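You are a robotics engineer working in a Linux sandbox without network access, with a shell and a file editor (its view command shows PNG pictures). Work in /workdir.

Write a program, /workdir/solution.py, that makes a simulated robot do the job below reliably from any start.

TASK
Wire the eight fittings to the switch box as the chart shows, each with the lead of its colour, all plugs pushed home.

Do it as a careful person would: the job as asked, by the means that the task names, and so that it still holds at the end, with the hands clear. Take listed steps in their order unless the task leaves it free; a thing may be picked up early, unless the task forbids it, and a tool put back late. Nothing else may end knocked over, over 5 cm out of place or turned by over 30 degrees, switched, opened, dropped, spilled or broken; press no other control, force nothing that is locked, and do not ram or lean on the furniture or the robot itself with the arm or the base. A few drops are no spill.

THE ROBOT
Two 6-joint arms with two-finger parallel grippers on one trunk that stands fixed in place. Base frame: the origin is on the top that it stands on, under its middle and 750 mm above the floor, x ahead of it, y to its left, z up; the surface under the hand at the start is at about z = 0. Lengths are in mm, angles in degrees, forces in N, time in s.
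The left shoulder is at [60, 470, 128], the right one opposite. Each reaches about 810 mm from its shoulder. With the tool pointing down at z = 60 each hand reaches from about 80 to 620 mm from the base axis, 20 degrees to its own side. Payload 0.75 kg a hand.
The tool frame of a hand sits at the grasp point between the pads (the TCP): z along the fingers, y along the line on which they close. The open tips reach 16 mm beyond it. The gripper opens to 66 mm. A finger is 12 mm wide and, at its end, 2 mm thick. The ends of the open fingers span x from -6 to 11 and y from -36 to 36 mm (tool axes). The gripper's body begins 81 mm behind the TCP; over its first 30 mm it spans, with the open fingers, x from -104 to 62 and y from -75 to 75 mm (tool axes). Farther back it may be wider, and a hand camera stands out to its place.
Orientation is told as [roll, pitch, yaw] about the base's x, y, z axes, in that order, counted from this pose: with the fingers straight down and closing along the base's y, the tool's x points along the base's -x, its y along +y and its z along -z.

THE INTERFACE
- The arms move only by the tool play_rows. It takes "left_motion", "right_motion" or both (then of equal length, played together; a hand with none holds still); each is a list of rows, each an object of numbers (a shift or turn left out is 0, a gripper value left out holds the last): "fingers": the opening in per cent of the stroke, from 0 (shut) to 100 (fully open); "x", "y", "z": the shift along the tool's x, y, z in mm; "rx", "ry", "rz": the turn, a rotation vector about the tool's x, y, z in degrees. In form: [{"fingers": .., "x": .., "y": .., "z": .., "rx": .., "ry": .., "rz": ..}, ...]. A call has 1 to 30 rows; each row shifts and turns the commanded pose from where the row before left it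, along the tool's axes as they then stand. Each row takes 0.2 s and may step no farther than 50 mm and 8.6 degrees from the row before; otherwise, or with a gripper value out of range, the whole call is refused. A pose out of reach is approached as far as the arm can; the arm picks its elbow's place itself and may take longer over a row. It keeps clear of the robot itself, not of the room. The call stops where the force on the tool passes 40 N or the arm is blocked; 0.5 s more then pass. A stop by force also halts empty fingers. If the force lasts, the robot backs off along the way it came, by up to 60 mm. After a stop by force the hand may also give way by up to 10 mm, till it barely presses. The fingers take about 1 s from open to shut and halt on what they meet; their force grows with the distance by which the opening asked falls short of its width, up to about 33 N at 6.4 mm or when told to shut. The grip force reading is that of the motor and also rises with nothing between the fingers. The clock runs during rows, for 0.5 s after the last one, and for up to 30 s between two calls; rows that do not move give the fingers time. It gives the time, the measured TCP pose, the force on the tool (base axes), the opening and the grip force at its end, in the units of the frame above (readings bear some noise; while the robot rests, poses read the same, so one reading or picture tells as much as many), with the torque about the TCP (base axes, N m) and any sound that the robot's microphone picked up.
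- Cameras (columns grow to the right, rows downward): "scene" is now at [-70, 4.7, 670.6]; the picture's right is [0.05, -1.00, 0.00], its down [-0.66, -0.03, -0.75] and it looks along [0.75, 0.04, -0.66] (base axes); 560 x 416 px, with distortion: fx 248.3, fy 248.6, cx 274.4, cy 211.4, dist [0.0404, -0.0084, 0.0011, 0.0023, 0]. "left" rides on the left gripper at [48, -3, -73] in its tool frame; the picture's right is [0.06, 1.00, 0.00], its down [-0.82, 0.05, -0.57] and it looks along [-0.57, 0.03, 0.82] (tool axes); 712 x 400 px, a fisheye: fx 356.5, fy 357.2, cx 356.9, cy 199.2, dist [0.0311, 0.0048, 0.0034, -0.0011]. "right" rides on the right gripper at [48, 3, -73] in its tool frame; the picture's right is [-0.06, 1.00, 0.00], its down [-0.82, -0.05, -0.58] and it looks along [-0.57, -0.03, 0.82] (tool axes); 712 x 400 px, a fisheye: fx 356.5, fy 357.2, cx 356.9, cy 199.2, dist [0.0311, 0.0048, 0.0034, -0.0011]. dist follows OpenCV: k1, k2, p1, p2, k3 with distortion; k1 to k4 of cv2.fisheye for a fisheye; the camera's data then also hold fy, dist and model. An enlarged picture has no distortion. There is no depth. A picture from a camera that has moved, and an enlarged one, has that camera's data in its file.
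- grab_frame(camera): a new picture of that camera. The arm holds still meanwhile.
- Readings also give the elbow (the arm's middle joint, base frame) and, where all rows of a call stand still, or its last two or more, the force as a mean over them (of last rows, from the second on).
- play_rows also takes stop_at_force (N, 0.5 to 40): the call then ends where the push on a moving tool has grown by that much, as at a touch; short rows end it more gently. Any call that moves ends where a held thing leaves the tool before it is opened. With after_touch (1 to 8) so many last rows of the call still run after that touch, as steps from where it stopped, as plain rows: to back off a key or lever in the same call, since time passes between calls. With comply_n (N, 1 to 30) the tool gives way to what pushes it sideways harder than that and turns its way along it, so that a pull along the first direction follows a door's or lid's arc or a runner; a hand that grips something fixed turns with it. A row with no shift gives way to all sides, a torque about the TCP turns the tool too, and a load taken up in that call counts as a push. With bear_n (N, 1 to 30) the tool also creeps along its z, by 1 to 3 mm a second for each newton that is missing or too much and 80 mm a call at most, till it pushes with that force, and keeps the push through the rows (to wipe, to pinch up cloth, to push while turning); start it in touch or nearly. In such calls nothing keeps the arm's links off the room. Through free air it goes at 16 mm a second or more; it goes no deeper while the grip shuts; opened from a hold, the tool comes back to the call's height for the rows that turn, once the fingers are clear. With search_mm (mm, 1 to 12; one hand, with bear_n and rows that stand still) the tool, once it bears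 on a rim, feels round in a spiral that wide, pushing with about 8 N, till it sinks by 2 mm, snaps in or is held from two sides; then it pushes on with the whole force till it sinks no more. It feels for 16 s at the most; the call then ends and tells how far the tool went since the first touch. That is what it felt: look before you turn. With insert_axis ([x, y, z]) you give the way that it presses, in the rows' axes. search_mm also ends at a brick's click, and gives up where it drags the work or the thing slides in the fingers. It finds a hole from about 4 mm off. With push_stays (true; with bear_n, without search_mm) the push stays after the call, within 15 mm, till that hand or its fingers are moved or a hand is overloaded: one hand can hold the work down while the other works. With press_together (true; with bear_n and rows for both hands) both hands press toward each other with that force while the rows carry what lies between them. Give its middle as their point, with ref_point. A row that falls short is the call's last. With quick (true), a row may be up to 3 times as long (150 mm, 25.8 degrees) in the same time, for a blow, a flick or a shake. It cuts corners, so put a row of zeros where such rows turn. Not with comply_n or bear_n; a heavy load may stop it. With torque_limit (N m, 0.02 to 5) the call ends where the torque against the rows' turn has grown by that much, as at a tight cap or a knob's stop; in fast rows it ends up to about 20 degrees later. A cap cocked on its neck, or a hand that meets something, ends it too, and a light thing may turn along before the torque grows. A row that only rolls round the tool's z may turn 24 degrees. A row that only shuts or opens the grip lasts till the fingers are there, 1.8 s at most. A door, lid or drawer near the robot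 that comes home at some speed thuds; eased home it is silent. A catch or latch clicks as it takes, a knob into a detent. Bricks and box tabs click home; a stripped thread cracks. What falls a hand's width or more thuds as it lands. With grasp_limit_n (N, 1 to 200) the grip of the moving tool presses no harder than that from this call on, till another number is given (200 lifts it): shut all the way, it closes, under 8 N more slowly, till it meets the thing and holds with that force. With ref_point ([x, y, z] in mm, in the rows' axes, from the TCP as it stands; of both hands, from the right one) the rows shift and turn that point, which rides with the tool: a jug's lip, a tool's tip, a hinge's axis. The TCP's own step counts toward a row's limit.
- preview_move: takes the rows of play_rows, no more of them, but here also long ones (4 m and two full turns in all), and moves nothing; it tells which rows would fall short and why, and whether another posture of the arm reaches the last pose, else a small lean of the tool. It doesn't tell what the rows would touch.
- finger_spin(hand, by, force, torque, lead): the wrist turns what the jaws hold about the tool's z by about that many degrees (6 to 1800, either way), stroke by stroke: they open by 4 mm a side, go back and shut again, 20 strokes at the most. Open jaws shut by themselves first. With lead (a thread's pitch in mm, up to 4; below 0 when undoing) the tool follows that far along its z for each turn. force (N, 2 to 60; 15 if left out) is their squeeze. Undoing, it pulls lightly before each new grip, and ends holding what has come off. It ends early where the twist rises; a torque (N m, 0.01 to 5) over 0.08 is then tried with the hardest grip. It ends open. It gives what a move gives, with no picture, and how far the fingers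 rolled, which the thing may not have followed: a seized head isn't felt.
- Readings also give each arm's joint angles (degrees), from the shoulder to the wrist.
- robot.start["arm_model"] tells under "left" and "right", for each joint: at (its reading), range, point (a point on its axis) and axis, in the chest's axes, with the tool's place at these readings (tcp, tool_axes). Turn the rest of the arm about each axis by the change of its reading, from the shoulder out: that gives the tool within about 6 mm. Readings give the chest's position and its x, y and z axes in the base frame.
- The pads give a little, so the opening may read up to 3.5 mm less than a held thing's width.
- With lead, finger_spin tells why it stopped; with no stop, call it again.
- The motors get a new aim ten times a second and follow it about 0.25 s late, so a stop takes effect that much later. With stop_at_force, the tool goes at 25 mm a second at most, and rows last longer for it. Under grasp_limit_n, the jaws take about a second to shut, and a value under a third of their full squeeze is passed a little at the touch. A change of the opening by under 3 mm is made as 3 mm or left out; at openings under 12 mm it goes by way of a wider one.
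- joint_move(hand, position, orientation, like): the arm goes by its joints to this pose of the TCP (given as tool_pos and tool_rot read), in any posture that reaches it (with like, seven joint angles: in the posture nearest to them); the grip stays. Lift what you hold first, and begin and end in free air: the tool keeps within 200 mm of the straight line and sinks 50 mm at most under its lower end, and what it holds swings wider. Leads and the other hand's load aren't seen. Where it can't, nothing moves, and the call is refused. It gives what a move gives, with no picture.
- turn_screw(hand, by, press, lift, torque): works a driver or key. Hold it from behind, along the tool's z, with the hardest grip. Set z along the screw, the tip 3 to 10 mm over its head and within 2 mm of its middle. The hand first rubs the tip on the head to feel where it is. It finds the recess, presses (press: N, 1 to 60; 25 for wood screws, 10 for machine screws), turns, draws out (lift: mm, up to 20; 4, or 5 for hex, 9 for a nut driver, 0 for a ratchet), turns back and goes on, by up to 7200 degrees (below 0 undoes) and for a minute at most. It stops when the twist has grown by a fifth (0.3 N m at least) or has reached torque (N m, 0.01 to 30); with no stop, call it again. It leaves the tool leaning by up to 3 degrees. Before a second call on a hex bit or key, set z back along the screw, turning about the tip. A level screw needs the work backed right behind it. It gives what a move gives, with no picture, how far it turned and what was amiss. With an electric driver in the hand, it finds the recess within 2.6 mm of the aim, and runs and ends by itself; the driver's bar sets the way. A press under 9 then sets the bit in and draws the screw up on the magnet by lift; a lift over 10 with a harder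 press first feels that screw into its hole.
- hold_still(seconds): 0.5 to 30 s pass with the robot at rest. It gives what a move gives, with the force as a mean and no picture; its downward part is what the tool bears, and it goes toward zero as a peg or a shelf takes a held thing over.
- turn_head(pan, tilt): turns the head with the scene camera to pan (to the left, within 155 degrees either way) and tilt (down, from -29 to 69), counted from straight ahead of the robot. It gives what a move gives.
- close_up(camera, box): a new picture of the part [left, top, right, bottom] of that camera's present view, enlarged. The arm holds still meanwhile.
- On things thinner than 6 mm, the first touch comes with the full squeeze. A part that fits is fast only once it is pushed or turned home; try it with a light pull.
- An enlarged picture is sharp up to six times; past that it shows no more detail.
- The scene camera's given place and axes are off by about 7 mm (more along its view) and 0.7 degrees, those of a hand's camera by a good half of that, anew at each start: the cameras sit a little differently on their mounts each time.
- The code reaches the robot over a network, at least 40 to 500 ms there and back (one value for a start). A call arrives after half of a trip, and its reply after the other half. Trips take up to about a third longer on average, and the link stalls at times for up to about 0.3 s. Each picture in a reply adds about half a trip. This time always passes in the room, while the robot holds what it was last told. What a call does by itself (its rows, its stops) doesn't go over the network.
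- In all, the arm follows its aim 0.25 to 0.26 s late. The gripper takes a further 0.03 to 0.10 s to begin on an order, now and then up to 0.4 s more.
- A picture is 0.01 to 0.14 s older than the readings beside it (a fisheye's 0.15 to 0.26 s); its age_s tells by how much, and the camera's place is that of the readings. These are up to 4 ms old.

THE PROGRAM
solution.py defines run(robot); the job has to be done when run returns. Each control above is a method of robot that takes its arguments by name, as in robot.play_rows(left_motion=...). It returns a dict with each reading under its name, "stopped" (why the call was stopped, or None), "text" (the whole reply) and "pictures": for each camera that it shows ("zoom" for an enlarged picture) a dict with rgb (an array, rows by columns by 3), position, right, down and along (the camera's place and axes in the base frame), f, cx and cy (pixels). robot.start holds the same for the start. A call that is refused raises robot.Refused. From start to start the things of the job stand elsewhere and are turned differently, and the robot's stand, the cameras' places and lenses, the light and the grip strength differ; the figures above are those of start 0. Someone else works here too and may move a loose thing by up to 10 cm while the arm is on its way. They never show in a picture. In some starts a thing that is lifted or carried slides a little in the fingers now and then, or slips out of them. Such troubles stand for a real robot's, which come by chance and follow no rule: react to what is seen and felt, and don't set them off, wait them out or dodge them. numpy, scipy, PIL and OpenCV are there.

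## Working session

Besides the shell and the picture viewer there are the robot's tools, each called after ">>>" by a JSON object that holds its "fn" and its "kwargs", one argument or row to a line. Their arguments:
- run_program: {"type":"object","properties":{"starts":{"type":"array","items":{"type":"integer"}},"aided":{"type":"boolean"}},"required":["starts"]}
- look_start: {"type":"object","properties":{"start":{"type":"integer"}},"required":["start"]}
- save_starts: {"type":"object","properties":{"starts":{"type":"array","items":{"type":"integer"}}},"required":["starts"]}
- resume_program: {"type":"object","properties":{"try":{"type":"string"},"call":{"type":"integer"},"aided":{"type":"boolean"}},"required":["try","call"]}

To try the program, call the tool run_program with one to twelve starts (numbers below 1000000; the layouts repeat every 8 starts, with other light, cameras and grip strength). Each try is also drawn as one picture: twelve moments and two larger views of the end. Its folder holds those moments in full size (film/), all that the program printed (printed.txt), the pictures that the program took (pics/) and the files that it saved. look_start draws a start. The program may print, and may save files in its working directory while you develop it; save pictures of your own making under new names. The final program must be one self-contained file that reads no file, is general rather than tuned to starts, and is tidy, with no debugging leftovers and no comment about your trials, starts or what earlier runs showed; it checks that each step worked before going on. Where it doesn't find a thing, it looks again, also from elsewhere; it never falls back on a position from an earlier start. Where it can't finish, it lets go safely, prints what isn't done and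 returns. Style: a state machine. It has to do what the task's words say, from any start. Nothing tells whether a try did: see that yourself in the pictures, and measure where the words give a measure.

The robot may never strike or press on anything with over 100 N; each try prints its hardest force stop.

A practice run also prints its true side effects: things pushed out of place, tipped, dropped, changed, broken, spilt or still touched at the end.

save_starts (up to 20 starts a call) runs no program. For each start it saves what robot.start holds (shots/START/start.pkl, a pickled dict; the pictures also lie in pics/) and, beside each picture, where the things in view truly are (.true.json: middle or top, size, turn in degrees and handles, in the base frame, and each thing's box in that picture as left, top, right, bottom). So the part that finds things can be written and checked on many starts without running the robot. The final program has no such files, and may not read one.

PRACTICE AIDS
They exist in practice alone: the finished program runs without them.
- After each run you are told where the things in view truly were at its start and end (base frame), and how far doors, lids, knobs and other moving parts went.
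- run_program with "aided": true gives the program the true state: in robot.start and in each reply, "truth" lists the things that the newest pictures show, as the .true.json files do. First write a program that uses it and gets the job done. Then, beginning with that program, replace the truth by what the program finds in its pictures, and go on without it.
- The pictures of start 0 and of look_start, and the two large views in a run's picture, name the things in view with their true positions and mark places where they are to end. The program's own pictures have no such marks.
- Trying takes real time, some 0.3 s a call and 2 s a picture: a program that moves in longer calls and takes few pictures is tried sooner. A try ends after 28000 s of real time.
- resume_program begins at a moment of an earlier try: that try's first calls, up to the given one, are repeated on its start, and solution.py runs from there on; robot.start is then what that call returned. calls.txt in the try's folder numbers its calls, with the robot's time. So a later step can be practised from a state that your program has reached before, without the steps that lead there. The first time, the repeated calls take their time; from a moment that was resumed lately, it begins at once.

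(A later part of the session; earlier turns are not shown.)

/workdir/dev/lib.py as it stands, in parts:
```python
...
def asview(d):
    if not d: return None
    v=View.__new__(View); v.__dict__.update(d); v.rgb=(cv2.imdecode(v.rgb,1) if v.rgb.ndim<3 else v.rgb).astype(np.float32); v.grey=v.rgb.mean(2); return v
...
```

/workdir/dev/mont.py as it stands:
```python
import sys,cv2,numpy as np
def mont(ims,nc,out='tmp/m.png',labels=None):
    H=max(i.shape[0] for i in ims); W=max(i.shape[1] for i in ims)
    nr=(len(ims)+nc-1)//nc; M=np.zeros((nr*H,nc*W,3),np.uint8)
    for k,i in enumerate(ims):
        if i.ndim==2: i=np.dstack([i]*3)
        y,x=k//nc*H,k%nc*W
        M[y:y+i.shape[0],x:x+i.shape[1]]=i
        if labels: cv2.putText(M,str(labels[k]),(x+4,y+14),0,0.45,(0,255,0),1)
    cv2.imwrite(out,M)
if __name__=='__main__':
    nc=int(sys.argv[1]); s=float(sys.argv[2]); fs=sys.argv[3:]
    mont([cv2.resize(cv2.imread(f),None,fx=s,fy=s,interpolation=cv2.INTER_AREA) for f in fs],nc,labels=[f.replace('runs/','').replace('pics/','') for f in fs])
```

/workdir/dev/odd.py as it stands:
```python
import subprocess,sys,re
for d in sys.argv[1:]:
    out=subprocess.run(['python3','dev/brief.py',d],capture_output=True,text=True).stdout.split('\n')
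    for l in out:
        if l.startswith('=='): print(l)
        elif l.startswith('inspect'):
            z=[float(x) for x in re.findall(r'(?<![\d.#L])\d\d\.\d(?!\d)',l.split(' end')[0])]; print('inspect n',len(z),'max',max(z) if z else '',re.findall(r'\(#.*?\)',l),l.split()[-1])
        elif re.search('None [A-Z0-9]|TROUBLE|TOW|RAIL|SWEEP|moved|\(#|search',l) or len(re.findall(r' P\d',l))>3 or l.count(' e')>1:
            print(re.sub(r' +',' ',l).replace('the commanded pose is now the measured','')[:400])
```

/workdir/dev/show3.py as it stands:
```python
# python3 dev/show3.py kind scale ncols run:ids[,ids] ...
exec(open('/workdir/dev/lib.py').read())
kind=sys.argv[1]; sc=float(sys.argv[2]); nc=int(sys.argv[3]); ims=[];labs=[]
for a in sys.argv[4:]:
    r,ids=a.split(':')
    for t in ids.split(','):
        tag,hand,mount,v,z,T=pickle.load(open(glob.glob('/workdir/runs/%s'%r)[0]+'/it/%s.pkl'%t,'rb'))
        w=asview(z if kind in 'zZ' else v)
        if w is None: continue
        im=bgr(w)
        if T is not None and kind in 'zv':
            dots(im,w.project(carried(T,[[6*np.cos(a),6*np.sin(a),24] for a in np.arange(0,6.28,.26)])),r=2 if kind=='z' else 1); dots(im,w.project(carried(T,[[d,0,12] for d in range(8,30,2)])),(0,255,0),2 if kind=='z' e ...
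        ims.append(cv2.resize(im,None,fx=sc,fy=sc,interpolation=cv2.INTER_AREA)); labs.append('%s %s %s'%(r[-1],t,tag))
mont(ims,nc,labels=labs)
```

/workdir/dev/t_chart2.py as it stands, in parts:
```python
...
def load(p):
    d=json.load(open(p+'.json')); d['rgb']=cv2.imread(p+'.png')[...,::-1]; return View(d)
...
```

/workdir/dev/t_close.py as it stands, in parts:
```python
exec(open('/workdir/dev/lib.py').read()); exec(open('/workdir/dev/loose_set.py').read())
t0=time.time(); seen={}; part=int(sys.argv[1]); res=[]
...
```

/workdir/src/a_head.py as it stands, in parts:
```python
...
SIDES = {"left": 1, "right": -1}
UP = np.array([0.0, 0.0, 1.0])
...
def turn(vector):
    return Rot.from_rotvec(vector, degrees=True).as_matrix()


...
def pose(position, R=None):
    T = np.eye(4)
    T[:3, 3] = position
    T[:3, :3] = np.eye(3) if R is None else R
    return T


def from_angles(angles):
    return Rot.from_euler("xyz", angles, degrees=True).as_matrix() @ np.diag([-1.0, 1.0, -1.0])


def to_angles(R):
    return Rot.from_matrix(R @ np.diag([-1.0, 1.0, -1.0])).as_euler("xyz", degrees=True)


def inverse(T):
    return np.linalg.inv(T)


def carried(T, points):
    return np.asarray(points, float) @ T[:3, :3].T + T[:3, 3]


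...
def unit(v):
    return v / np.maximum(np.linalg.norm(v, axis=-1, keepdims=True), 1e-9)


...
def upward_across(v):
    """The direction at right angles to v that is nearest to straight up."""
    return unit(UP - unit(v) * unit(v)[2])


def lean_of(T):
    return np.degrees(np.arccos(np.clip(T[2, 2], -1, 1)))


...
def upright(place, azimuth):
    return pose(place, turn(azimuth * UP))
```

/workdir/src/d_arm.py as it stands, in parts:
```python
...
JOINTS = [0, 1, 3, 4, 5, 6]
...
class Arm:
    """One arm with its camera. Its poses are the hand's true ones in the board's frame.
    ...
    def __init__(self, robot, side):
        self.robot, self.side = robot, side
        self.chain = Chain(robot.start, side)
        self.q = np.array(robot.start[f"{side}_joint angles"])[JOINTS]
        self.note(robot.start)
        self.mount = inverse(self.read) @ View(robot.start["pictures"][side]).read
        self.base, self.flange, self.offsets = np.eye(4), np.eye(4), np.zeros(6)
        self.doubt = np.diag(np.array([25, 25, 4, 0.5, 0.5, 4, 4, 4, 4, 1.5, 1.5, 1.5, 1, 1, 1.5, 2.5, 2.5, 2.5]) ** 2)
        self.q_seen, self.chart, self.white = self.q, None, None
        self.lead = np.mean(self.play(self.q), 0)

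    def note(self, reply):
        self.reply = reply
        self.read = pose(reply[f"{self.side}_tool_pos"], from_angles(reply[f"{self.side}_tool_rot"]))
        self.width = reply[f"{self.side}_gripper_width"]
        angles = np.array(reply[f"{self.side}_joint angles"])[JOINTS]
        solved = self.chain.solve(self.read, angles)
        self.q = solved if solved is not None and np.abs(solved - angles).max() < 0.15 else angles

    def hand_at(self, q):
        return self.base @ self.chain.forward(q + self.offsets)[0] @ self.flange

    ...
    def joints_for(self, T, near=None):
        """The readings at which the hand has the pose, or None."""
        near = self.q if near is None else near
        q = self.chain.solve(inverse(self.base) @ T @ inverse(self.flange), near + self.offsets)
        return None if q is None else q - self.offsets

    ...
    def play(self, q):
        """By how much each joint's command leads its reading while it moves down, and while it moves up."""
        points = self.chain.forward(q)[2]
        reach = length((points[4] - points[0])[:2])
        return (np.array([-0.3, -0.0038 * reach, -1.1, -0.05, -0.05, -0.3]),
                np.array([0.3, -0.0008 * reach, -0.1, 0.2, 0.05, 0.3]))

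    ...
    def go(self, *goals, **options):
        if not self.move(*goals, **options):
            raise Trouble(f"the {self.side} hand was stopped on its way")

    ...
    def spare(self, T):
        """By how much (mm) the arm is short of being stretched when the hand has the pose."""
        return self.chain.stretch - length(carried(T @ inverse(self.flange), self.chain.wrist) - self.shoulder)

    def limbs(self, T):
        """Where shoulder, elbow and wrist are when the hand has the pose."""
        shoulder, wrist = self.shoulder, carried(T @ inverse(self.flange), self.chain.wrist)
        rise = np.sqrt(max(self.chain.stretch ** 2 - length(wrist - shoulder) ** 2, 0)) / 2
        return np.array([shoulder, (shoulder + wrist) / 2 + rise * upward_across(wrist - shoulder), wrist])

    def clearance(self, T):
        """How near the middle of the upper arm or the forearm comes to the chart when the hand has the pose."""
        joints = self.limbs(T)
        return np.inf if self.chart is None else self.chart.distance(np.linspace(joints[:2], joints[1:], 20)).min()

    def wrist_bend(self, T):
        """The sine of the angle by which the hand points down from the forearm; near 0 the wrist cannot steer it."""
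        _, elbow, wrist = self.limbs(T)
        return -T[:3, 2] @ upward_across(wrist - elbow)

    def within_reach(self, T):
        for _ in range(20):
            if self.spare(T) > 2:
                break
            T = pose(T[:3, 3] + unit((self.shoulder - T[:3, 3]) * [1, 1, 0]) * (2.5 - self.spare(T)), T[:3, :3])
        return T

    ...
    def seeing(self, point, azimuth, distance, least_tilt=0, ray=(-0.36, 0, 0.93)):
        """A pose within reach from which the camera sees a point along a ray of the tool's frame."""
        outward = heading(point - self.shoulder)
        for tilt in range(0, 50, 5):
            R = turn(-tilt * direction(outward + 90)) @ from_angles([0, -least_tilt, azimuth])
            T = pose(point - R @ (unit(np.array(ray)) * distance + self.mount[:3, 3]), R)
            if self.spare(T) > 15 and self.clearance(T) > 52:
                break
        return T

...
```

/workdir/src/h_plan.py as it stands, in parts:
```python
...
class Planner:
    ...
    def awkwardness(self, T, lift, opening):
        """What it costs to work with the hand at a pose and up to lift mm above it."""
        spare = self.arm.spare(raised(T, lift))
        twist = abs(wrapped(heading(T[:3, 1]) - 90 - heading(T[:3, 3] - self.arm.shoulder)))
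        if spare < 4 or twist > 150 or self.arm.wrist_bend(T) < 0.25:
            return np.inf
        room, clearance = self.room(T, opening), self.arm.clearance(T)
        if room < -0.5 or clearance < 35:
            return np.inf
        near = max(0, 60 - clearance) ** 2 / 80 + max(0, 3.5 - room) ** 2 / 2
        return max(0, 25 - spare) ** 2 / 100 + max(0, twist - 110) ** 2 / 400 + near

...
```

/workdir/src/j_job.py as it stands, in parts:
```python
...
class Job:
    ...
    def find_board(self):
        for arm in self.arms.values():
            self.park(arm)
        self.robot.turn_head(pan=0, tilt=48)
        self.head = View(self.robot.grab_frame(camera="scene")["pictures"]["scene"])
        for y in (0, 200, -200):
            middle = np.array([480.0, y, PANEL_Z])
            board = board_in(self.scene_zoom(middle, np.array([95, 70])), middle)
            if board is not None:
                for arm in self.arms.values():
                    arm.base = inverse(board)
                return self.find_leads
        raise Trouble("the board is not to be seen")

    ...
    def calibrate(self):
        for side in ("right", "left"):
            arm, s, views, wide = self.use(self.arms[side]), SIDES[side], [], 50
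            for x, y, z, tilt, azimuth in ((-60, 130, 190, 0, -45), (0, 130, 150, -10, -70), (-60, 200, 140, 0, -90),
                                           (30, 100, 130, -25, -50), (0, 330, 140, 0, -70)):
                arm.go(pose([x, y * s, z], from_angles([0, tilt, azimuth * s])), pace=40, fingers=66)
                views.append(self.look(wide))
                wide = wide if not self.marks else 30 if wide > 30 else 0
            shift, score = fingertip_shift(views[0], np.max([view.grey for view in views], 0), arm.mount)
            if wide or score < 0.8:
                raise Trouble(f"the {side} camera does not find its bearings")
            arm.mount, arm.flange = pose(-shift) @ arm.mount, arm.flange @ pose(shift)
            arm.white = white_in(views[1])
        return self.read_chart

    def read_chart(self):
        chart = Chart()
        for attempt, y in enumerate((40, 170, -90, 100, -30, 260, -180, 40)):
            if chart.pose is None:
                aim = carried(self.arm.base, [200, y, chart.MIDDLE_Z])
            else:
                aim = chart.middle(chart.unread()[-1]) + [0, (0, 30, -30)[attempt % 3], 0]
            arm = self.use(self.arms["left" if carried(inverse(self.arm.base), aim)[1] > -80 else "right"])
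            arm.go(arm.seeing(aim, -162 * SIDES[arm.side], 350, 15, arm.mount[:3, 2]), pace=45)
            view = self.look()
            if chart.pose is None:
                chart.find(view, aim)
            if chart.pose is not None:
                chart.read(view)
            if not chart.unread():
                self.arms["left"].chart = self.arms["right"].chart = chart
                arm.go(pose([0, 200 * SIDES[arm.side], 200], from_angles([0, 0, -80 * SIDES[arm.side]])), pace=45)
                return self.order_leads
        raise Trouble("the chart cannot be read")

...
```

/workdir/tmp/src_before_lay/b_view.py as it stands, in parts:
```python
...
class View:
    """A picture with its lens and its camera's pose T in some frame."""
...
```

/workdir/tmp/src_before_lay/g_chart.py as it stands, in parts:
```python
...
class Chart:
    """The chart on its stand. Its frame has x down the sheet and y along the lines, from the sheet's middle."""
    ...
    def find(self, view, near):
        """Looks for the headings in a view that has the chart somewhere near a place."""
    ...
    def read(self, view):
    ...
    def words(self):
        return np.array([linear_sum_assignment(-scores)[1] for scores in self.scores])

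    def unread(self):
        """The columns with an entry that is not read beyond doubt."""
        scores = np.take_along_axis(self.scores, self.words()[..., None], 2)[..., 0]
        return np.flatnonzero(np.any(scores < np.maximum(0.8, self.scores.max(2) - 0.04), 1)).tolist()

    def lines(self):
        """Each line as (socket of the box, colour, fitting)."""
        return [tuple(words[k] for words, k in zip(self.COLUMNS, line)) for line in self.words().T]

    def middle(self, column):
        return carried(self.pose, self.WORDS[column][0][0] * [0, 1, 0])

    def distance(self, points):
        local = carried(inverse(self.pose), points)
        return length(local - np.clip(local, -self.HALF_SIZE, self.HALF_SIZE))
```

```bash
cd /workdir; cat > dev/t56.py <<'EOF'
exec(open('/workdir/dev/lib.py').read())
tag,hand,mount,v,z,T=pickle.load(open('/workdir/runs/025_start56/it/10.pkl','rb'))
v=asview(v)
class R: pass
r=R(); r.start=pickle.load(open('/workdir/shots/0/start.pkl','rb'))
a=Arm(r,'left'); a.base=inverse(upright([510.5,97.6,0],.9)); a.mount=mount
print('hand',hand[:3,3],to_angles(hand[:3,:3]))
a.q=a.joints_for(hand,np.array([0,0,80,0,90,150.])); print(a.q)
c=Chart(); aim=carried(a.base,[200,40,138]); c.find(v,aim); print(inverse(a.base)@c.pose); c.read(v); print(inverse(a.base)@c.pose,c.unread(),c.lines())
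print(np.take_along_axis(c.scores, c.words()[..., None], 2)[..., 0])
for col in range(3):
  for dy in (0,30,-30):
    aim=c.middle(col)+[0,dy,0]
    T=a.seeing(aim,-162,350,15,a.mount[:3,2]); print(col,dy,carried(inverse(a.base),aim),carried(inverse(a.base),T[:3,3]),to_angles(T[:3,:3]),a.spare(T),a.joints_for(T),a.joints_for(T,a.q*[1,1,1,1,1,0]))
EOF
python3 dev/t56.py
```

```text
hand [-131.95   39.45  300.5 ] [  10.41  -14.84 -165.02]
None
[[  0.49   0.18   0.85 224.12]
 [ -0.09   0.98  -0.16  49.73]
 [ -0.87   0.     0.5  138.48]
 [  0.     0.     0.     1.  ]]
[[  0.49   0.19   0.85 223.01]
 [ -0.09   0.98  -0.17  48.64]
 [ -0.87   0.01   0.5  138.02]
 [  0.     0.     0.     1.  ]] [0, 2] [('1', 'PURPLE', 'SOUNDER'), ('2', 'BLUE', 'CAMERA'), ('3', 'BROWN', 'BILGE PUMP'), ('4', 'YELLOW', 'BLOWER'), ('5', 'ORANGE', 'HORN'), ('6', 'WHITE', 'STERN LIGHT'), ('7', 'GREY', 'BOW LIGHT'), ('8', 'RED', 'RADIO')]
[[0.88 0.95 0.91 0.94 0.65 0.85 0.95 0.92]
 [0.93 0.95 0.92 0.95 0.95 0.97 0.94 0.94]
 [0.27 0.34 0.38 0.85 0.97 0.95 0.94 0.96]]Traceback (most recent call last):
  File "/workdir/dev/t56.py", line 14, in <module>
    T=a.seeing(aim,-162,350,15,a.mount[:3,2]); print(col,dy,carried(inverse(a.base),aim),carried(inverse(a.base),T[:3,3]),to_angles(T[:3,:3]),a.spare(T),a.joints_for(T),a.joints_for(T,a.q*[1,1,1,1,1,0]))
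                                                                                                                                                         ~~~~~~~~~~~~^^^
  File "/workdir/src/d_arm.py", line 79, in joints_for
    q = self.chain.solve(inverse(self.base) @ T @ inverse(self.flange), near + self.offsets)
                                                                        ~~~~~^~~~~~~~~~~~~~
TypeError: unsupported operand type(s) for +: 'NoneType' and 'float'
```

```bash
cd /workdir; sed -i 's/\[0,0,80,0,90,150.\]/[40,0,80,0,90,-120.]/' dev/t56.py; python3 dev/t56.py
```

```text
hand [-131.95   39.45  300.5 ] [  10.41  -14.84 -165.02]
[  38.8    24.86   42.55   19.4   111.3  -116.69]
[[  0.49   0.18   0.85 224.12]
 [ -0.09   0.98  -0.16  49.73]
 [ -0.87   0.     0.5  138.48]
 [  0.     0.     0.     1.  ]]
[[  0.49   0.19   0.85 223.01]
 [ -0.09   0.98  -0.17  48.64]
 [ -0.87   0.01   0.5  138.02]
 [  0.     0.     0.     1.  ]] [0, 2] [('1', 'PURPLE', 'SOUNDER'), ('2', 'BLUE', 'CAMERA'), ('3', 'BROWN', 'BILGE PUMP'), ('4', 'YELLOW', 'BLOWER'), ('5', 'ORANGE', 'HORN'), ('6', 'WHITE', 'STERN LIGHT'), ('7', 'GREY', 'BOW LIGHT'), ('8', 'RED', 'RADIO')]
[[0.88 0.95 0.91 0.94 0.65 0.85 0.95 0.92]
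 [0.93 0.95 0.92 0.95 0.95 0.97 0.94 0.94]
 [0.27 0.34 0.38 0.85 0.97 0.95 0.94 0.96]]
0 0 [ 194.14 -100.2   136.3 ] [363.6   40.96 278.05] [  25.94  -15.96 -169.03] 34.320343645716434 [  44.96   25.21   49.98   26.46   89.85 -116.05] [  44.96   25.21   49.98   26.46   89.85 -116.05]
0 30 [193.67 -70.21 136.3 ] [365.38  58.55 286.89] [  20.74  -15.79 -167.56] 23.975824218759044 [  44.35   27.17   43.58   24.06   98.18 -113.62] [  44.35   27.17   43.58   24.06   98.18 -113.62]
0 -30 [ 194.61 -130.2   136.3 ] [364.82  10.94 277.19] [  25.94  -16.21 -169.09] 15.82895235950059 [  47.24   32.74   37.49   26.13   93.45 -111.82] [  47.24   32.74   37.49   26.13   93.45 -111.82]
1 0 [225.13  59.56 138.14] [399.39 160.83 305.82] [  10.31  -14.25 -164.61] 18.54058853928268 [  34.81   25.87   39.65   19.18  113.98 -119.71] [  34.81   25.87   39.65   19.18  113.98 -119.71]
1 30 [224.66  89.55 138.14] [398.18 190.61 306.72] [  10.28  -13.99 -164.58] 31.627307993933073 [  31.81   20.32   48.42   18.55  111.71 -123.8 ] [  31.81   20.32   48.42   18.55  111.71 -123.8 ]
1 -30 [225.6   29.56 138.14] [395.44 144.51 301.48] [  15.47  -14.04 -165.9 ] 29.042296587871192 [  35.54   22.49   46.85   21.31  106.01 -120.81] [  35.54   22.49   46.85   21.31  106.01 -120.81]
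2 0 [248.96 182.43 139.56] [426.02 268.81 312.55] [   4.98  -13.7  -163.24] 26.03404354093493 [  22.77   21.41   44.94   14.63  120.04 -132.36] [  22.77   21.41   44.94   14.63  120.04 -132.36]
2 30 [248.49 212.43 139.56] [433.78 286.28 309.71] [   0.  -15. -162.] 17.02867914196645 None None
2 -30 [249.43 152.44 139.56] [427.06 239.13 311.8 ] [   5.04  -13.91 -163.26] 16.215473772749874 [  26.11   25.88   37.8    15.62  121.93 -128.03] [  26.11   25.88   37.8    15.62  121.93 -128.03]
```

```bash
cd /workdir; python3 - <<'EOF'
import json,glob
d=json.load(open(glob.glob('shots/0/pics/*scene*.true.json')[0]))
print(json.dumps(d)[:1500])
for k in range(0,56):
    d=json.load(open(glob.glob(f'shots/{k}/pics/*scene*.true.json')[0]))
    items=d if isinstance(d,list) else d.get('things',d)
    print(k,[(t.get('name'),t.get('middle') or t.get('top'),t.get('turn')) for t in items if any(w in t.get('name','') for w in ('chart','board'))])
EOF
```

```text
{"time_s": 0.0, "things": [{"name": "grey lead", "centre": [551.0, -233.0, 21.0], "corners": [[567.0, -156.0, 36.0], [532.0, -156.0, 36.0], [537.0, -302.0, 14.0], [566.0, -299.0, 14.0]], "top_z": 36.0, "box": [327, 227, 371, 242]}, {"name": "grey plug", "centre": [567.0, -143.0, 31.0], "size": [27.0, 14.0, 34.0], "yaw": -89.0, "tilt": 0, "foot_top_z": [15.0, 48.0], "box": [319, 225, 327, 232]}, {"name": "grey plug", "centre": [532.0, -144.0, 31.0], "size": [27.0, 14.0, 34.0], "yaw": -89.0, "tilt": 0, "foot_top_z": [15.0, 48.0], "box": [320, 231, 326, 239]}, {"name": "orange lead", "centre": [412.0, -235.0, 21.0], "corners": [[427.0, -158.0, 36.0], [392.0, -159.0, 36.0], [400.0, -301.0, 14.0], [425.0, -300.0, 14.0]], "top_z": 36.0, "box": [334, 260, 383, 278]}, {"name": "orange plug", "centre": [427.0, -146.0, 31.0], "size": [27.0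, 14.0, 34.0], "yaw": -89.0, "tilt": 0, "foot_top_z": [15.0, 48.0], "box": [324, 256, 334, 265]}, {"name": "orange plug", "centre": [392.0, -146.0, 31.0], "size": [27.0, 14.0, 34.0], "yaw": -89.0, "tilt": 0, "foot_top_z": [15.0, 48.0], "box": [326, 266, 335, 274]}, {"name": "purple lead", "centre": [621.0, -232.0, 21.0], "corners": [[637.0, -155.0, 36.0], [602.0, -155.0, 36.0], [610.0, -297.0, 14.0], [635.0, -297.0, 14.0]], "top_z": 36.0}, {"name": "purple plug", "centre": [637.0, -142.0, 31.0], "size": [27.0, 14.0, 34.0], "yaw": -89.0, "tilt": 0, "foot_top_z": [15.0, 48.0]}, {"name": "purple plug", "centre": [602.0, -143.0, 31.0], "size": [27.0, 14.0
0 []
1 []
2 []
3 []
4 []
5 []
6 []
7 []
8 []
9 []
10 []
11 []
12 []
13 []
14 []
15 []
16 []
17 []
18 []
19 []
20 []
21 []
22 []
23 []
24 []
25 []
26 []
27 []
28 []
29 []
30 []
31 []
32 []
33 []
34 []
35 []
36 []
37 []
38 []
39 []
40 []
41 []
42 []
43 []
44 []
45 []
46 []
47 []
48 []
49 []
50 []
51 []
52 []
53 []
54 []
55 []
```

```bash
cd /workdir; grep -H "board .* chart" runs/*/log.txt | sed 's/runs\///; s/\/log.txt://' | awk '{s=$1; sub(/.*start/,"",s); print s%8, $0}' | sort -n | cut -c1-120; python3 dev/odd.py runs/025_start5[789] runs/025_start6* | cut -c1-190 | head -150
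```

```text
0 023_start24    board [506.6  96.1   0.8] 0.7 chart [220.9  49.3 140.1] -10.9
1 023_start17    board [465.5  16.5   0.8] -0.9 chart [203.4 -69.3 137. ] -1.3
1 024_start1    board [466.6  16.3   0.8] -0.9 chart [204.3 -68.9 136.9] -1.3
1 025_start57    board [466.8  14.9   0.7] -0.9 chart [204.4 -70.3 136.7] -1.3
2 024_start2    board [467.5  49.6  -0.9] 2.7 chart [191.8 132.1 137. ] -3.9
2 025_start58    board [466.9  50.    0.3] 2.7 chart [191.4 132.7 138.4] -4.0
3 023_start11    board [456.8  37.3   0.5] 1.7 chart [192.3  24.2 137.1] 5.2
3 024_start3    board [455.2  38.4   0.4] 1.8 chart [191.   24.4 137.6] 5.3
3 025_start59    board [454.4  39.8   0.7] 1.9 chart [189.7  25.3 137.3] 5.5
4 023_start12    board [462.8  26.8   1. ] 0.3 chart [205.1  19.2 138.7] 3.9
4 025_start60    board [466.2  24.3   1.1] -0.1 chart [208.3  18.5 138.2] 3.5
5 024_start5    board [462.6  28.3   0.6] 0.3 chart [204.9  54.2 138.8] -5.4
5 025_start61    board [462.5  28.1   0.1] 0.2 chart [204.7  54.  138. ] -5.3
6 025_start62    board [473.    0.1   0.3] 0.0 chart [204.6 -32.7 136.6] 0.2
7 025_start63    board [467.3  51.8   0.2] 1.3 chart [203.8  49.2 139.1] -4.8
== runs/025_start57
251.0 YELLOW (1, 4) 4 L #35 0.97 z26 l15 b20 #36 0.81 z26 l15 b20 c0.6 t-5 (#38 carry 0.68) (#38 carry moved 6mm 14deg) (#39 carry 0.68) (#39 carry moved 6mm 14deg) e78 (#40 carry moved 9mm 
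357.0 YELLOW (1, 3) 4 L #53 0.30 z27 l34 b71 #54 0.22 z30 l33 b23 #55 0.19 z28 l30 b69 #57 0.80 z32 l60 b-15 c1.5 t0 (#58 lift moved 4mm 4deg) e78 k0.1 P8 z41.5 * P16 z36.4 z37.2
inspect n 16 max 37.6 [] 1278.4
== runs/025_start58
412.0 RED (1, 6) RADIO L #60 0.93 z25 l0 b90 c0.4 t-10 (#61 lift moved 2mm 8deg) e110 k0.1 P8 z41.4 * P14 z36.0 z37.3
746.0 GREY (-1, 5) 7 R #100 0.87 z26 l0 b-170 c5.2 t-40 e-97 k1.1 P14 z41.1/l4 e-94 k0.3 P10 z41.5 * P15 z36.3 z36.6
inspect n 16 max 37.4 [] 1116.7
== runs/025_start59
468.6 RED (1, 7) 8 L #67 0.96 z24 l0 b164 c2.2 t-25 !! 494.3 stopped in row 11 (left hand): the held thing left the tool;  o TROUBLE the left hand was stopped on its way
search 510.6 RED None 8 L [72]S[] [73]S[] [74]S[] [75]S[([99,223,36])] #77 0.84 z20 l44 b162 c34.5 t50 e161/105 RAIL(1, 6) l10 z41.0/l10 k1.8 z33.5/l11 e161/105 RAIL(1, 7) l10 z37.3/l10 k0.5
684.8 RED (1, 7) 8 L #86 0.96 z25 l2 b170 c2.2 t-25 e107 k1.2 P14 z41.2/l4 e104 k0.9 P7 z42.0 P13 P14 * P16 z36.7/l4 z37.2/l4
inspect n 16 max 37.6 [] 1312.5
== runs/025_start60
491.3 BROWN (-1, 3) BILGE PUMP R #78 0.91 z24 l0 b-90 c3.3 t-30 e-82/-66 k1.2 P11 z41.4/l4 e-82/-66 k0.9 P10 z41.8 P17 * P19 z36.3 z36.2
612.2 GREY (-1, 4) BOW LIGHT R #97 0.94 z25 l0 b-89 c0.0 t0 e-94 k0.9 P14 z40.8/l4 e-94 k0.3 P9 z41.6 * P16 z36.2 z36.9
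inspect n 16 max 37.5 [] 973.1
== runs/025_start61
496.1 BROWN (-1, 3) BILGE PUMP R #74 0.88 z24 l0 b-90 c3.0 t-25 e-94/-66 k1.1 P4 z43.1 P13 P15 * P16 z36.4 z36.3
inspect n 16 max 37.6 [] 1029.9
== runs/025_start62
724.1 ORANGE (-1, 0) 5 R #114 0.71 z27 l11 b-29 #115 0.70 z27 l11 b-28 c1.0 t-20 !! 748.4 stopped in row 7 (right hand): the held thing left the tool;  o TROUBLE the right hand was stopped o
search 762.2 ORANGE None 5 R [120]S[([-56,-180,36])] #122 0.25 z41 l47 b84 COL0.57BROWN [123]S[([-212,-272,36])] #125 0.82 z7 l90 b-8 COL0.50BROWN c49.1 t80 !! 853.1 stopped in row 28 (right
search 870.0 ORANGE None 5 R [130]S[([-23,-156,36])] #132 0.82 z42 l92 b171 c42.2 t80 TROUBLE the fingers did not close on the orange plug for 5
search 933.6 ORANGE None 5 R [136]S[([-32,-234,36])] #138 0.83 z32 l90 b106 noway TROUBLE the orange plug for 5 cannot be taken as it lies
979.1 ORANGE HORN HORN R #140 0.92 z38 l0 b-118 c0.0 t0 P-10 !! 994.7 None ['heard: pop'] P-2 TOW e-118 k0.8 P12 z41.3/l5 e-118 k0.9 P7 z42.1 * P16 z36.1 z37.5
search 1081.2 ORANGE None 5 R [153]S[([-63,-374,36])] #155 0.74 z22 l91 b126 c44.2 t80 e8/-112 RAIL(-1, 0) l30 z38.7/l30 k0.4 z29.9/l8 (#159 stand 0.51) z30.7/l23 e-13/-112 RAIL(-1, 1) l20 z
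inspect n 17 max 38.7 ['(#201 0.75)'] 1419.7
== runs/025_start63
661.6 GREY (-1, 5) 7 R #98 0.89 z25 l1 b-170 c5.6 t-40 e-97 k0.1 P10 z41.3 * P14 z36.5 z35.5 z35.9 (#106 release 0.53) z36.7 (#107 release 0.62)
inspect n 16 max 37.4 [] 1002.8/workdir/dev/odd.py:8: SyntaxWarning: invalid escape sequence '\('
  elif re.search('None [A-Z0-9]|TROUBLE|TOW|RAIL|SWEEP|moved|\(#|search',l) or len(re.findall(r' P\d',l))>3 or l.count(' e')>1:
```

```bash
cd /workdir; cat dev/mock_extra.py; python3 - <<'EOF'
import re
p='src/d_arm.py'; s=open(p).read()
old=s[s.index("        self.mount = inverse(self.read) @ View("):s.index("    def note(self, reply):")]
new='''        self.given_mount = inverse(self.read) @ View(robot.start["pictures"][side]).read
        self.lead, self.chart, self.white = np.mean(self.play(self.q), 0), None, None
        self.start_over(np.eye(4))

    def start_over(self, base):
        """Forgets what was learnt, and begins from a rough pose of the robot's base."""
        self.base, self.flange, self.offsets, self.mount = base, np.eye(4), np.zeros(6), self.given_mount
        self.doubt = np.diag(np.array([25, 25, 4, 0.5, 0.5, 4, 4, 4, 4, 1.5, 1.5, 1.5, 1, 1, 1.5, 2.5, 2.5, 2.5]) ** 2)
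        self.q_seen = self.q

'''
s=s.replace(old,new)
s=s.replace('''    def within_reach(self, T):
''','''    def limber(self, T):
        """Whether the hand can take the pose with no joint near its end."""
        q = self.joints_for(T, self.q * [1, 1, 1, 1, 1, 0])
        return q is not None and np.abs(q[:, None] - self.chain.range).min() > 5

    def within_reach(self, T):
''')
s=s.replace("if self.spare(T) > 15 and self.clearance(T) > 52:","if self.spare(T) > 15 and self.clearance(T) > 52 and self.limber(T):")
open(p,'w').write(s)
p='src/j_job.py'; s=open(p).read()
s=s.replace("                    arm.base = inverse(board)\n","                    arm.start_over(inverse(board))\n")
open(p,'w').write(s)
EOF
python3 dev/t56.py | tail -9
```

```text
_R={'ORANGE':(-1,0),'BROWN':(-1,2),'GREY':(-1,4),'PURPLE':(-1,6),'BLUE':(1,0),'WHITE':(1,2),'YELLOW':(1,4),'RED':(1,6)}
def find_leads(self):
    self.racked={(s,k+j):np.array(COLOURS[c]) for c,(s,k) in _R.items() for j in (0,1)}; return self.calibrate
Job.find_leads=find_leads
CY=float(os.environ.get('CY',140))
def _find(self,view,near): self.pose=inverse(board_in())@pose([200,CY,138],turn([0,60,0]))
def _read(self,view):
    col=self.unread()[-1]
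    for line,row in enumerate([('1','PURPLE','SOUNDER'),('2','BLUE','CAMERA'),('3','BROWN','BILGE PUMP'),('4','YELLOW','BLOWER'),('5','ORANGE','HORN'),('6','WHITE','STERN LIGHT'),('7','GREY','BOW LIGHT'),('8','RED','RADIO')]): self.scores[col,line,self.COLUMNS[col].index(row[col])]=1
Chart.find=_find; Chart.read=_read
0 0 [ 194.14 -100.2   136.3 ] [363.6   40.96 278.05] [  25.94  -15.96 -169.03] 34.320343645716434 [  44.96   25.21   49.98   26.46   89.85 -116.05] [  44.96   25.21   49.98   26.46   89.85 -116.05]
0 30 [193.67 -70.21 136.3 ] [365.38  58.55 286.89] [  20.74  -15.79 -167.56] 23.975824218759044 [  44.35   27.17   43.58   24.06   98.18 -113.62] [  44.35   27.17   43.58   24.06   98.18 -113.62]
0 -30 [ 194.61 -130.2   136.3 ] [364.82  10.94 277.19] [  25.94  -16.21 -169.09] 15.82895235950059 [  47.24   32.74   37.49   26.13   93.45 -111.82] [  47.24   32.74   37.49   26.13   93.45 -111.82]
1 0 [225.13  59.56 138.14] [399.39 160.83 305.82] [  10.31  -14.25 -164.61] 18.54058853928268 [  34.81   25.87   39.65   19.18  113.98 -119.71] [  34.81   25.87   39.65   19.18  113.98 -119.71]
1 30 [224.66  89.55 138.14] [398.18 190.61 306.72] [  10.28  -13.99 -164.58] 31.627307993933073 [  31.81   20.32   48.42   18.55  111.71 -123.8 ] [  31.81   20.32   48.42   18.55  111.71 -123.8 ]
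1 -30 [225.6   29.56 138.14] [395.44 144.51 301.48] [  15.47  -14.04 -165.9 ] 29.042296587871192 [  35.54   22.49   46.85   21.31  106.01 -120.81] [  35.54   22.49   46.85   21.31  106.01 -120.81]
2 0 [248.96 182.43 139.56] [426.02 268.81 312.55] [   4.98  -13.7  -163.24] 26.03404354093493 [  22.77   21.41   44.94   14.63  120.04 -132.36] [  22.77   21.41   44.94   14.63  120.04 -132.36]
2 30 [248.49 212.43 139.56] [424.91 298.41 313.4 ] [   4.91  -13.46 -163.21] 34.48362872748521 [  19.27   18.     50.08   13.72  119.04 -136.56] [  19.27   18.     50.08   13.72  119.04 -136.56]
2 -30 [249.43 152.44 139.56] [419.34 252.08 312.59] [  10.03  -12.72 -164.41] 36.5642894022227 [  23.77   17.57   51.24   17.27  113.33 -132.07] [  23.77   17.57   51.24   17.27  113.33 -132.07]
```

```bash
cd /workdir; cat > dev/t_bend.py <<'EOF'
exec(open('/workdir/dev/lib.py').read())
class R: pass
r=R(); r.start=pickle.load(open('/workdir/shots/0/start.pkl','rb'))
rng=np.random.default_rng(0)
for side in SIDES:
    a=Arm(r,side); E=[]
    for _ in range(3000):
        q=np.array([rng.uniform(-10,80)*1,rng.uniform(-30,55),rng.uniform(15,130),rng.uniform(-40,40),rng.uniform(90,126),0])
        T=a.hand_at(q); _,e,w=a.limbs(T)
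        E.append((np.degrees(np.arccos(T[:3,2]@unit(w-e)))-q[4],a.spare(T)))
    E=np.array(E); print(side,np.percentile(E[:,0],[0,5,50,95,100]))
    for lo,hi in ((0,10),(10,30),(30,100),(100,400)): m=(E[:,1]>lo)&(E[:,1]<hi); print(lo,hi,np.percentile(E[m,0],[0,50,100]))
print(a.chain.points,a.chain.stretch,a.chain.range)
EOF
python3 dev/t_bend.py
```

```text
left [-0.03  0.01  0.27  0.79 31.87]
0 10 [-0.03  0.02 20.46]
10 30 [ 0.04  0.09 31.87]
30 100 [0.09 0.2  0.32]
100 400 [0.25 0.49 0.89]
right [-0.57 -0.03  0.26  0.79 32.13]
0 10 [-0.57 -0.01 20.51]
10 30 [ 0.    0.06 32.13]
30 100 [0.06 0.18 0.3 ]
100 400 [0.23 0.48 0.88]
[[  60.1 -470.1   80. ]
 [  60.1 -470.1  128. ]
 [ 162.9 -331.4  380.5]
 [ 281.3 -171.7  403. ]
 [ 340.4  -91.9  414.2]
 [ 339.2  -93.5  309.5]] 605.8823514265894 [[-175.  175.]
 [-104.   70.]
 [   2.  178.]
 [-175.  175.]
 [-105.  126.]
 [-175.  175.]]
```

```bash
cd /workdir; python3 - <<'EOF'
p='src/d_arm.py'; s=open(p).read()
a=s.index("    def wrist_bend(self, T):"); b=s.index("    def within_reach(self, T):")
s=s[:a]+'''    def steerable(self, T):
        """Whether, with the hand at the pose, the wrist is bent down far enough to steer it, and short of its end."""
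        _, elbow, wrist = self.limbs(T)
        return T[:3, 2] @ upward_across(wrist - elbow) < -0.25 and T[:3, 2] @ unit(wrist - elbow) > -0.51

'''+s[b:]
s=s.replace("and self.limber(T):","and self.steerable(T):")
open(p,'w').write(s)
p='src/h_plan.py'; s=open(p).read()
s=s.replace("self.arm.wrist_bend(T) < 0.25","not self.arm.steerable(T)")
open(p,'w').write(s)
EOF
grep -n "wrist_bend\|limber" src/*.py dev/*.py | grep -v sol_; python3 dev/t56.py | tail -3
cat > dev/mc_chart.py <<'EOF'
exec(open('/workdir/dev/lib.py').read())
class R: pass
r=R(); r.start=pickle.load(open('/workdir/shots/0/start.pkl','rb'))
rng=np.random.default_rng(0)
arms={s:Arm(r,s) for s in SIDES}
for a in arms.values(): a.follow=(lambda a:lambda path,*x,**k:(setattr(a,'q',path[-1]),setattr(a,'n',len(path)),True)[2])(a)
bad=0;n=0;low=[]
for it in range(150):
    B=upright([rng.uniform(450,520),rng.uniform(-50,110),0],rng.uniform(-4,4))
    c=Chart(); C=pose([rng.uniform(180,230),rng.uniform(-160,170),138],turn(rng.uniform(-13,13)*UP)@turn([0,60,0])); c.pose=inverse(B)@C
    for s,a in arms.items():
        a.base=inverse(B); a.q=np.array(r.start[s+'_joint angles'])[JOINTS]
        a.go(pose([0,330*SIDES[s],140],from_angles([0,0,-70*SIDES[s]])))
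    aims=[carried(inverse(B),[200,y,138]) for y in (40,170,-90,100,-30,260,-180)]+[c.middle(col)+[0,dy,0] for col in (2,1,0) for dy in (0,30,-30)]
    for aim in aims:
        a=arms['left' if carried(B,aim)[1]>-80 else 'right']; n+=1
        T=a.seeing(aim,-162*SIDES[a.side],350,15,a.mount[:3,2])
        a.chart=c; cl=a.clearance(T); a.chart=None; low.append((cl,a.side,carried(B,aim)[1],C[1,3],C[0,3]))
        try: a.go(T,pace=45)
        except Trouble as e: bad+=1; print(e,carried(B,aim),a.spare(T),a.steerable(T))
print(bad,n,sorted(low)[:8])
EOF
python3 dev/mc_chart.py
```

```text
2 0 [248.96 182.43 139.56] [426.02 268.81 312.55] [   4.98  -13.7  -163.24] 26.03404354093493 [  22.77   21.41   44.94   14.63  120.04 -132.36] [  22.77   21.41   44.94   14.63  120.04 -132.36]
2 30 [248.49 212.43 139.56] [424.91 298.41 313.4 ] [   4.91  -13.46 -163.21] 34.48362872748521 [  19.27   18.     50.08   13.72  119.04 -136.56] [  19.27   18.     50.08   13.72  119.04 -136.56]
2 -30 [249.43 152.44 139.56] [419.34 252.08 312.59] [  10.03  -12.72 -164.41] 36.5642894022227 [  23.77   17.57   51.24   17.27  113.33 -132.07] [  23.77   17.57   51.24   17.27  113.33 -132.07]
0 2400 [(np.float64(16.731051495924806), 'left', np.float64(-27.9311417269983), np.float64(151.85813394052673), np.float64(189.70137274503966)), (np.float64(22.514126556175835), 'left', np.float64(-30.0), np.float64(165.931386987824), np.float64(200.98165379739734)), (np.float64(22.717238210621662), 'left', np.float64(-19.17772072186878), np.float64(162.1608615670919), np.float64(194.92536362512243)), (np.float64(23.935476186377674), 'left', np.float64(-3.48002498774812), np.float64(146.73879952990637), np.float64(189.94129001827895)), (np.float64(24.337504593716496), 'left', np.float64(44.35114405764617), np.float64(165.931386987824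), np.float64(200.98165379739734)), (np.float64(25.61050758578761), 'left', np.float64(-30.000000000000007), np.float64(151.85813394052673), np.float64(189.70137274503966)), (np.float64(27.077728389331913), 'left', np.float64(14.41800478800593), np.float64(165.931386987824), np.float64(200.98165379739734)), (np.float64(29.503639402471986), 'left', np.float64(-30.0), np.float64(163.5676318089005), np.float64(215.82566172829036))]
```

```bash
cd /workdir; cat > dev/mc_chart2.py <<'EOF'
exec(open('/workdir/dev/lib.py').read())
class R: pass
r=R(); r.start=pickle.load(open('/workdir/shots/0/start.pkl','rb'))
arms={s:Arm(r,s) for s in SIDES}
B=upright([467,50,0],2.7)
for cy in (132,165):
  c=Chart(); C=pose([191,cy,138],turn(-4*UP)@turn([0,60,0])); c.pose=inverse(B)@C
  for s,a in arms.items(): a.base=inverse(B)
  aims=[carried(inverse(B),[200,y,138]) for y in (40,70,100,170,-90,-30,260,-180)]+[c.middle(col)+[0,dy,0] for col in (2,1,0) for dy in (0,30,-30)]
  for aim in aims:
    a=arms['left' if carried(B,aim)[1]>-80 else 'right']; out=[]
    for known in (None,c):
        a.chart=known; T=a.seeing(aim,-162*SIDES[a.side],350,15,a.mount[:3,2]); a.chart=c; out+=[a.clearance(T),carried(B,T[:3,3]),lean_of(-T)]
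    print(cy,a.side,carried(B,aim),*[np.round(o) for o in out])
  for s in SIDES:
    a=arms[s]; k=SIDES[s]
    print(s,[round(a.clearance(pose([x, y * k, z], from_angles([0, tilt, azimuth * k])))) for x, y, z, tilt, azimuth in ((-60, 130, 190, 0, -45), (0, 130, 150, -10, -70), (-60, 200, 140, 0, -90),(30, 100, 130, -25, -50), (0, 330, 140, 0, -70))])
EOF
python3 dev/mc_chart2.py
```

```text
132 left [200.  40. 138.] 65.0 [378. 148. 299.] 18.0 65.0 [378. 148. 299.] 18.0
132 left [200.  70. 138.] 62.0 [382. 164. 303.] 16.0 62.0 [382. 164. 303.] 16.0
132 left [200. 100. 138.] 75.0 [382. 194. 303.] 16.0 75.0 [382. 194. 303.] 16.0
132 left [200. 170. 138.] 87.0 [387. 251. 305.] 15.0 87.0 [387. 251. 305.] 15.0
132 right [200. -90. 138.] 341.0 [ 383. -179.  302.] 17.0 341.0 [ 383. -179.  302.] 17.0
132 left [200. -30. 138.] 49.0 [375.  91. 292.] 22.0 68.0 [372. 104. 285.] 26.0
132 left [200. 260. 138.] 111.0 [387. 341. 305.] 15.0 111.0 [387. 341. 305.] 15.0
132 right [ 200. -180.  138.] 364.0 [ 387. -255.  305.] 15.0 364.0 [ 387. -255.  305.] 15.0
132 left [200.51 267.97 138.  ] 112.0 [387. 349. 305.] 15.0 112.0 [387. 349. 305.] 15.0
132 left [199.09 297.93 138.  ] 118.0 [386. 379. 305.] 15.0 118.0 [386. 379. 305.] 15.0
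132 left [201.92 238.   138.  ] 106.0 [389. 319. 305.] 15.0 106.0 [389. 319. 305.] 15.0
132 left [191.78 143.1  138.  ] 79.0 [378. 224. 305.] 15.0 79.0 [378. 224. 305.] 15.0
132 left [190.36 173.06 138.  ] 90.0 [377. 254. 305.] 15.0 90.0 [377. 254. 305.] 15.0
132 left [193.19 113.13 138.  ] 82.0 [375. 208. 303.] 16.0 82.0 [375. 208. 303.] 16.0
132 left [180.42 -19.26 138.  ] 60.0 [357. 102. 290.] 22.0 60.0 [357. 102. 290.] 22.0
132 left [179.01  10.71 138.  ] 57.0 [359. 119. 297.] 19.0 57.0 [359. 119. 297.] 19.0
132 left [181.84 -49.22 138.  ] 43.0 [359.  72. 290.] 22.0 63.0 [356.  85. 282.] 26.0
left [69, 71, 93, 71, 112]
right [249, 271, 284, 268, 358]
165 left [200.  40. 138.] 34.0 [378. 148. 299.] 18.0 67.0 [369. 174. 288.] 25.0
165 left [200.  70. 138.] 31.0 [382. 164. 303.] 16.0 64.0 [373. 191. 295.] 21.0
165 left [200. 100. 138.] 43.0 [382. 194. 303.] 16.0 59.0 [376. 208. 301.] 18.0
165 left [200. 170. 138.] 55.0 [387. 251. 305.] 15.0 55.0 [387. 251. 305.] 15.0
165 right [200. -90. 138.] 368.0 [ 383. -179.  302.] 17.0 368.0 [ 383. -179.  302.] 17.0
165 left [200. -30. 138.] 20.0 [375.  91. 292.] 22.0 54.0 [368. 116. 278.] 30.0
165 left [200. 260. 138.] 79.0 [387. 341. 305.] 15.0 79.0 [387. 341. 305.] 15.0
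165 right [ 200. -180.  138.] 396.0 [ 387. -255.  305.] 15.0 396.0 [ 387. -255.  305.] 15.0
165 left [200.51 300.97 138.  ] 86.0 [387. 382. 305.] 15.0 86.0 [387. 382. 305.] 15.0
165 left [199.09 330.93 138.  ] 91.0 [386. 412. 305.] 15.0 91.0 [386. 412. 305.] 15.0
165 left [201.92 271.   138.  ] 81.0 [389. 352. 305.] 15.0 81.0 [389. 352. 305.] 15.0
165 left [191.78 176.1  138.  ] 59.0 [378. 257. 305.] 15.0 59.0 [378. 257. 305.] 15.0
165 left [190.36 206.06 138.  ] 69.0 [377. 287. 305.] 15.0 69.0 [377. 287. 305.] 15.0
165 left [193.19 146.13 138.  ] 48.0 [380. 227. 305.] 15.0 63.0 [374. 240. 304.] 16.0
165 left [180.42  13.74 138.  ] 27.0 [360. 122. 297.] 19.0 64.0 [353. 148. 284.] 26.0
165 left [179.01  43.71 138.  ] 24.0 [362. 138. 302.] 16.0 61.0 [354. 165. 292.] 22.0
165 left [181.84 -16.22 138.  ] 31.0 [358. 105. 291.] 22.0 65.0 [352. 130. 275.] 30.0
left [38, 39, 63, 39, 80]
right [271, 295, 305, 290, 390]
```

```bash
cd /workdir; python3 - <<'EOF'
p='src/j_job.py'; s=open(p).read()
s=s.replace('''        chart = Chart()
        for attempt, y in enumerate((40, 170, -90, 100, -30, 260, -180, 40)):''','''        chart = self.arms["left"].chart = self.arms["right"].chart = Chart()
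        for attempt, y in enumerate((90, 0, -90, 190, 40, -180, 280, 130)):''')
s=s.replace('''                self.arms["left"].chart = self.arms["right"].chart = chart
''','')
s=s.replace("arm.go(pose([x, y * s, z], from_angles","arm.go(pose([x, y * s, z + 15 * self.restarts], from_angles")
open(p,'w').write(s)
p='src/d_arm.py'; s=open(p).read()
s=s.replace('''        self.lead, self.chart, self.white = np.mean(self.play(self.q), 0), None, None
''','''        self.lead, self.chart, self.white = np.mean(self.play(self.q), 0), Chart(), None
''')
s=s.replace('''        return np.inf if self.chart is None else self.chart.distance(np.linspace(joints[:2], joints[1:], 20)).min()
''','''        return np.inf if self.chart.pose is None else self.chart.distance(np.linspace(joints[:2], joints[1:], 20)).min()
''')
open(p,'w').write(s)
EOF
grep -n "\[10[4-9]\]" runs/025_start63/log.txt | cut -c1-200; python3 dev/show3.py z 0.5 4 025_start63:104,105,106,107 025_start62:200,201,202,114
```

```text
481:    [104] marks 21 corr [-0.1 -0.2  0.6 -0.  -0.  -0. ]
483:    [105] marks 12 corr [-0.3 -0.4 -1.  -0.1  0.2  0. ]
484:    [105] plug 0.78 [ 88.8 -26.4  35.5] [-0.4 -0.6] standing lean 1 boot 39 col 0.03 
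485:    [106] marks 6 corr [ 0.2  0.2  0.8  0.1 -0.  -0. ]
486:    [106] plug 0.53 [ 90.3 -25.5  35.9] [-0.5 -0.7] standing lean 1 boot -97 col 0.05 
487:    [107] marks 17 corr [-0.5  0.9  0.8  0.1 -0.   0.1]
488:    [107] plug 0.62 [ 89.3 -26.3  36.7] [-0.6 -1.2] standing lean 1 boot -97 col 0.03 
493:    [108] marks 12 corr [ 0.2 -0.3 -0.7 -0.1  0.  -0. ]
494:    [109] marks 7 corr [ 0.2  0.1  0.2  0.  -0.  -0. ]
495:    [109] plug 0.87 [ 89.1 -26.6  37.3] [-0.4 -0.7] loose lean 1 boot -97 col 0.10 
```

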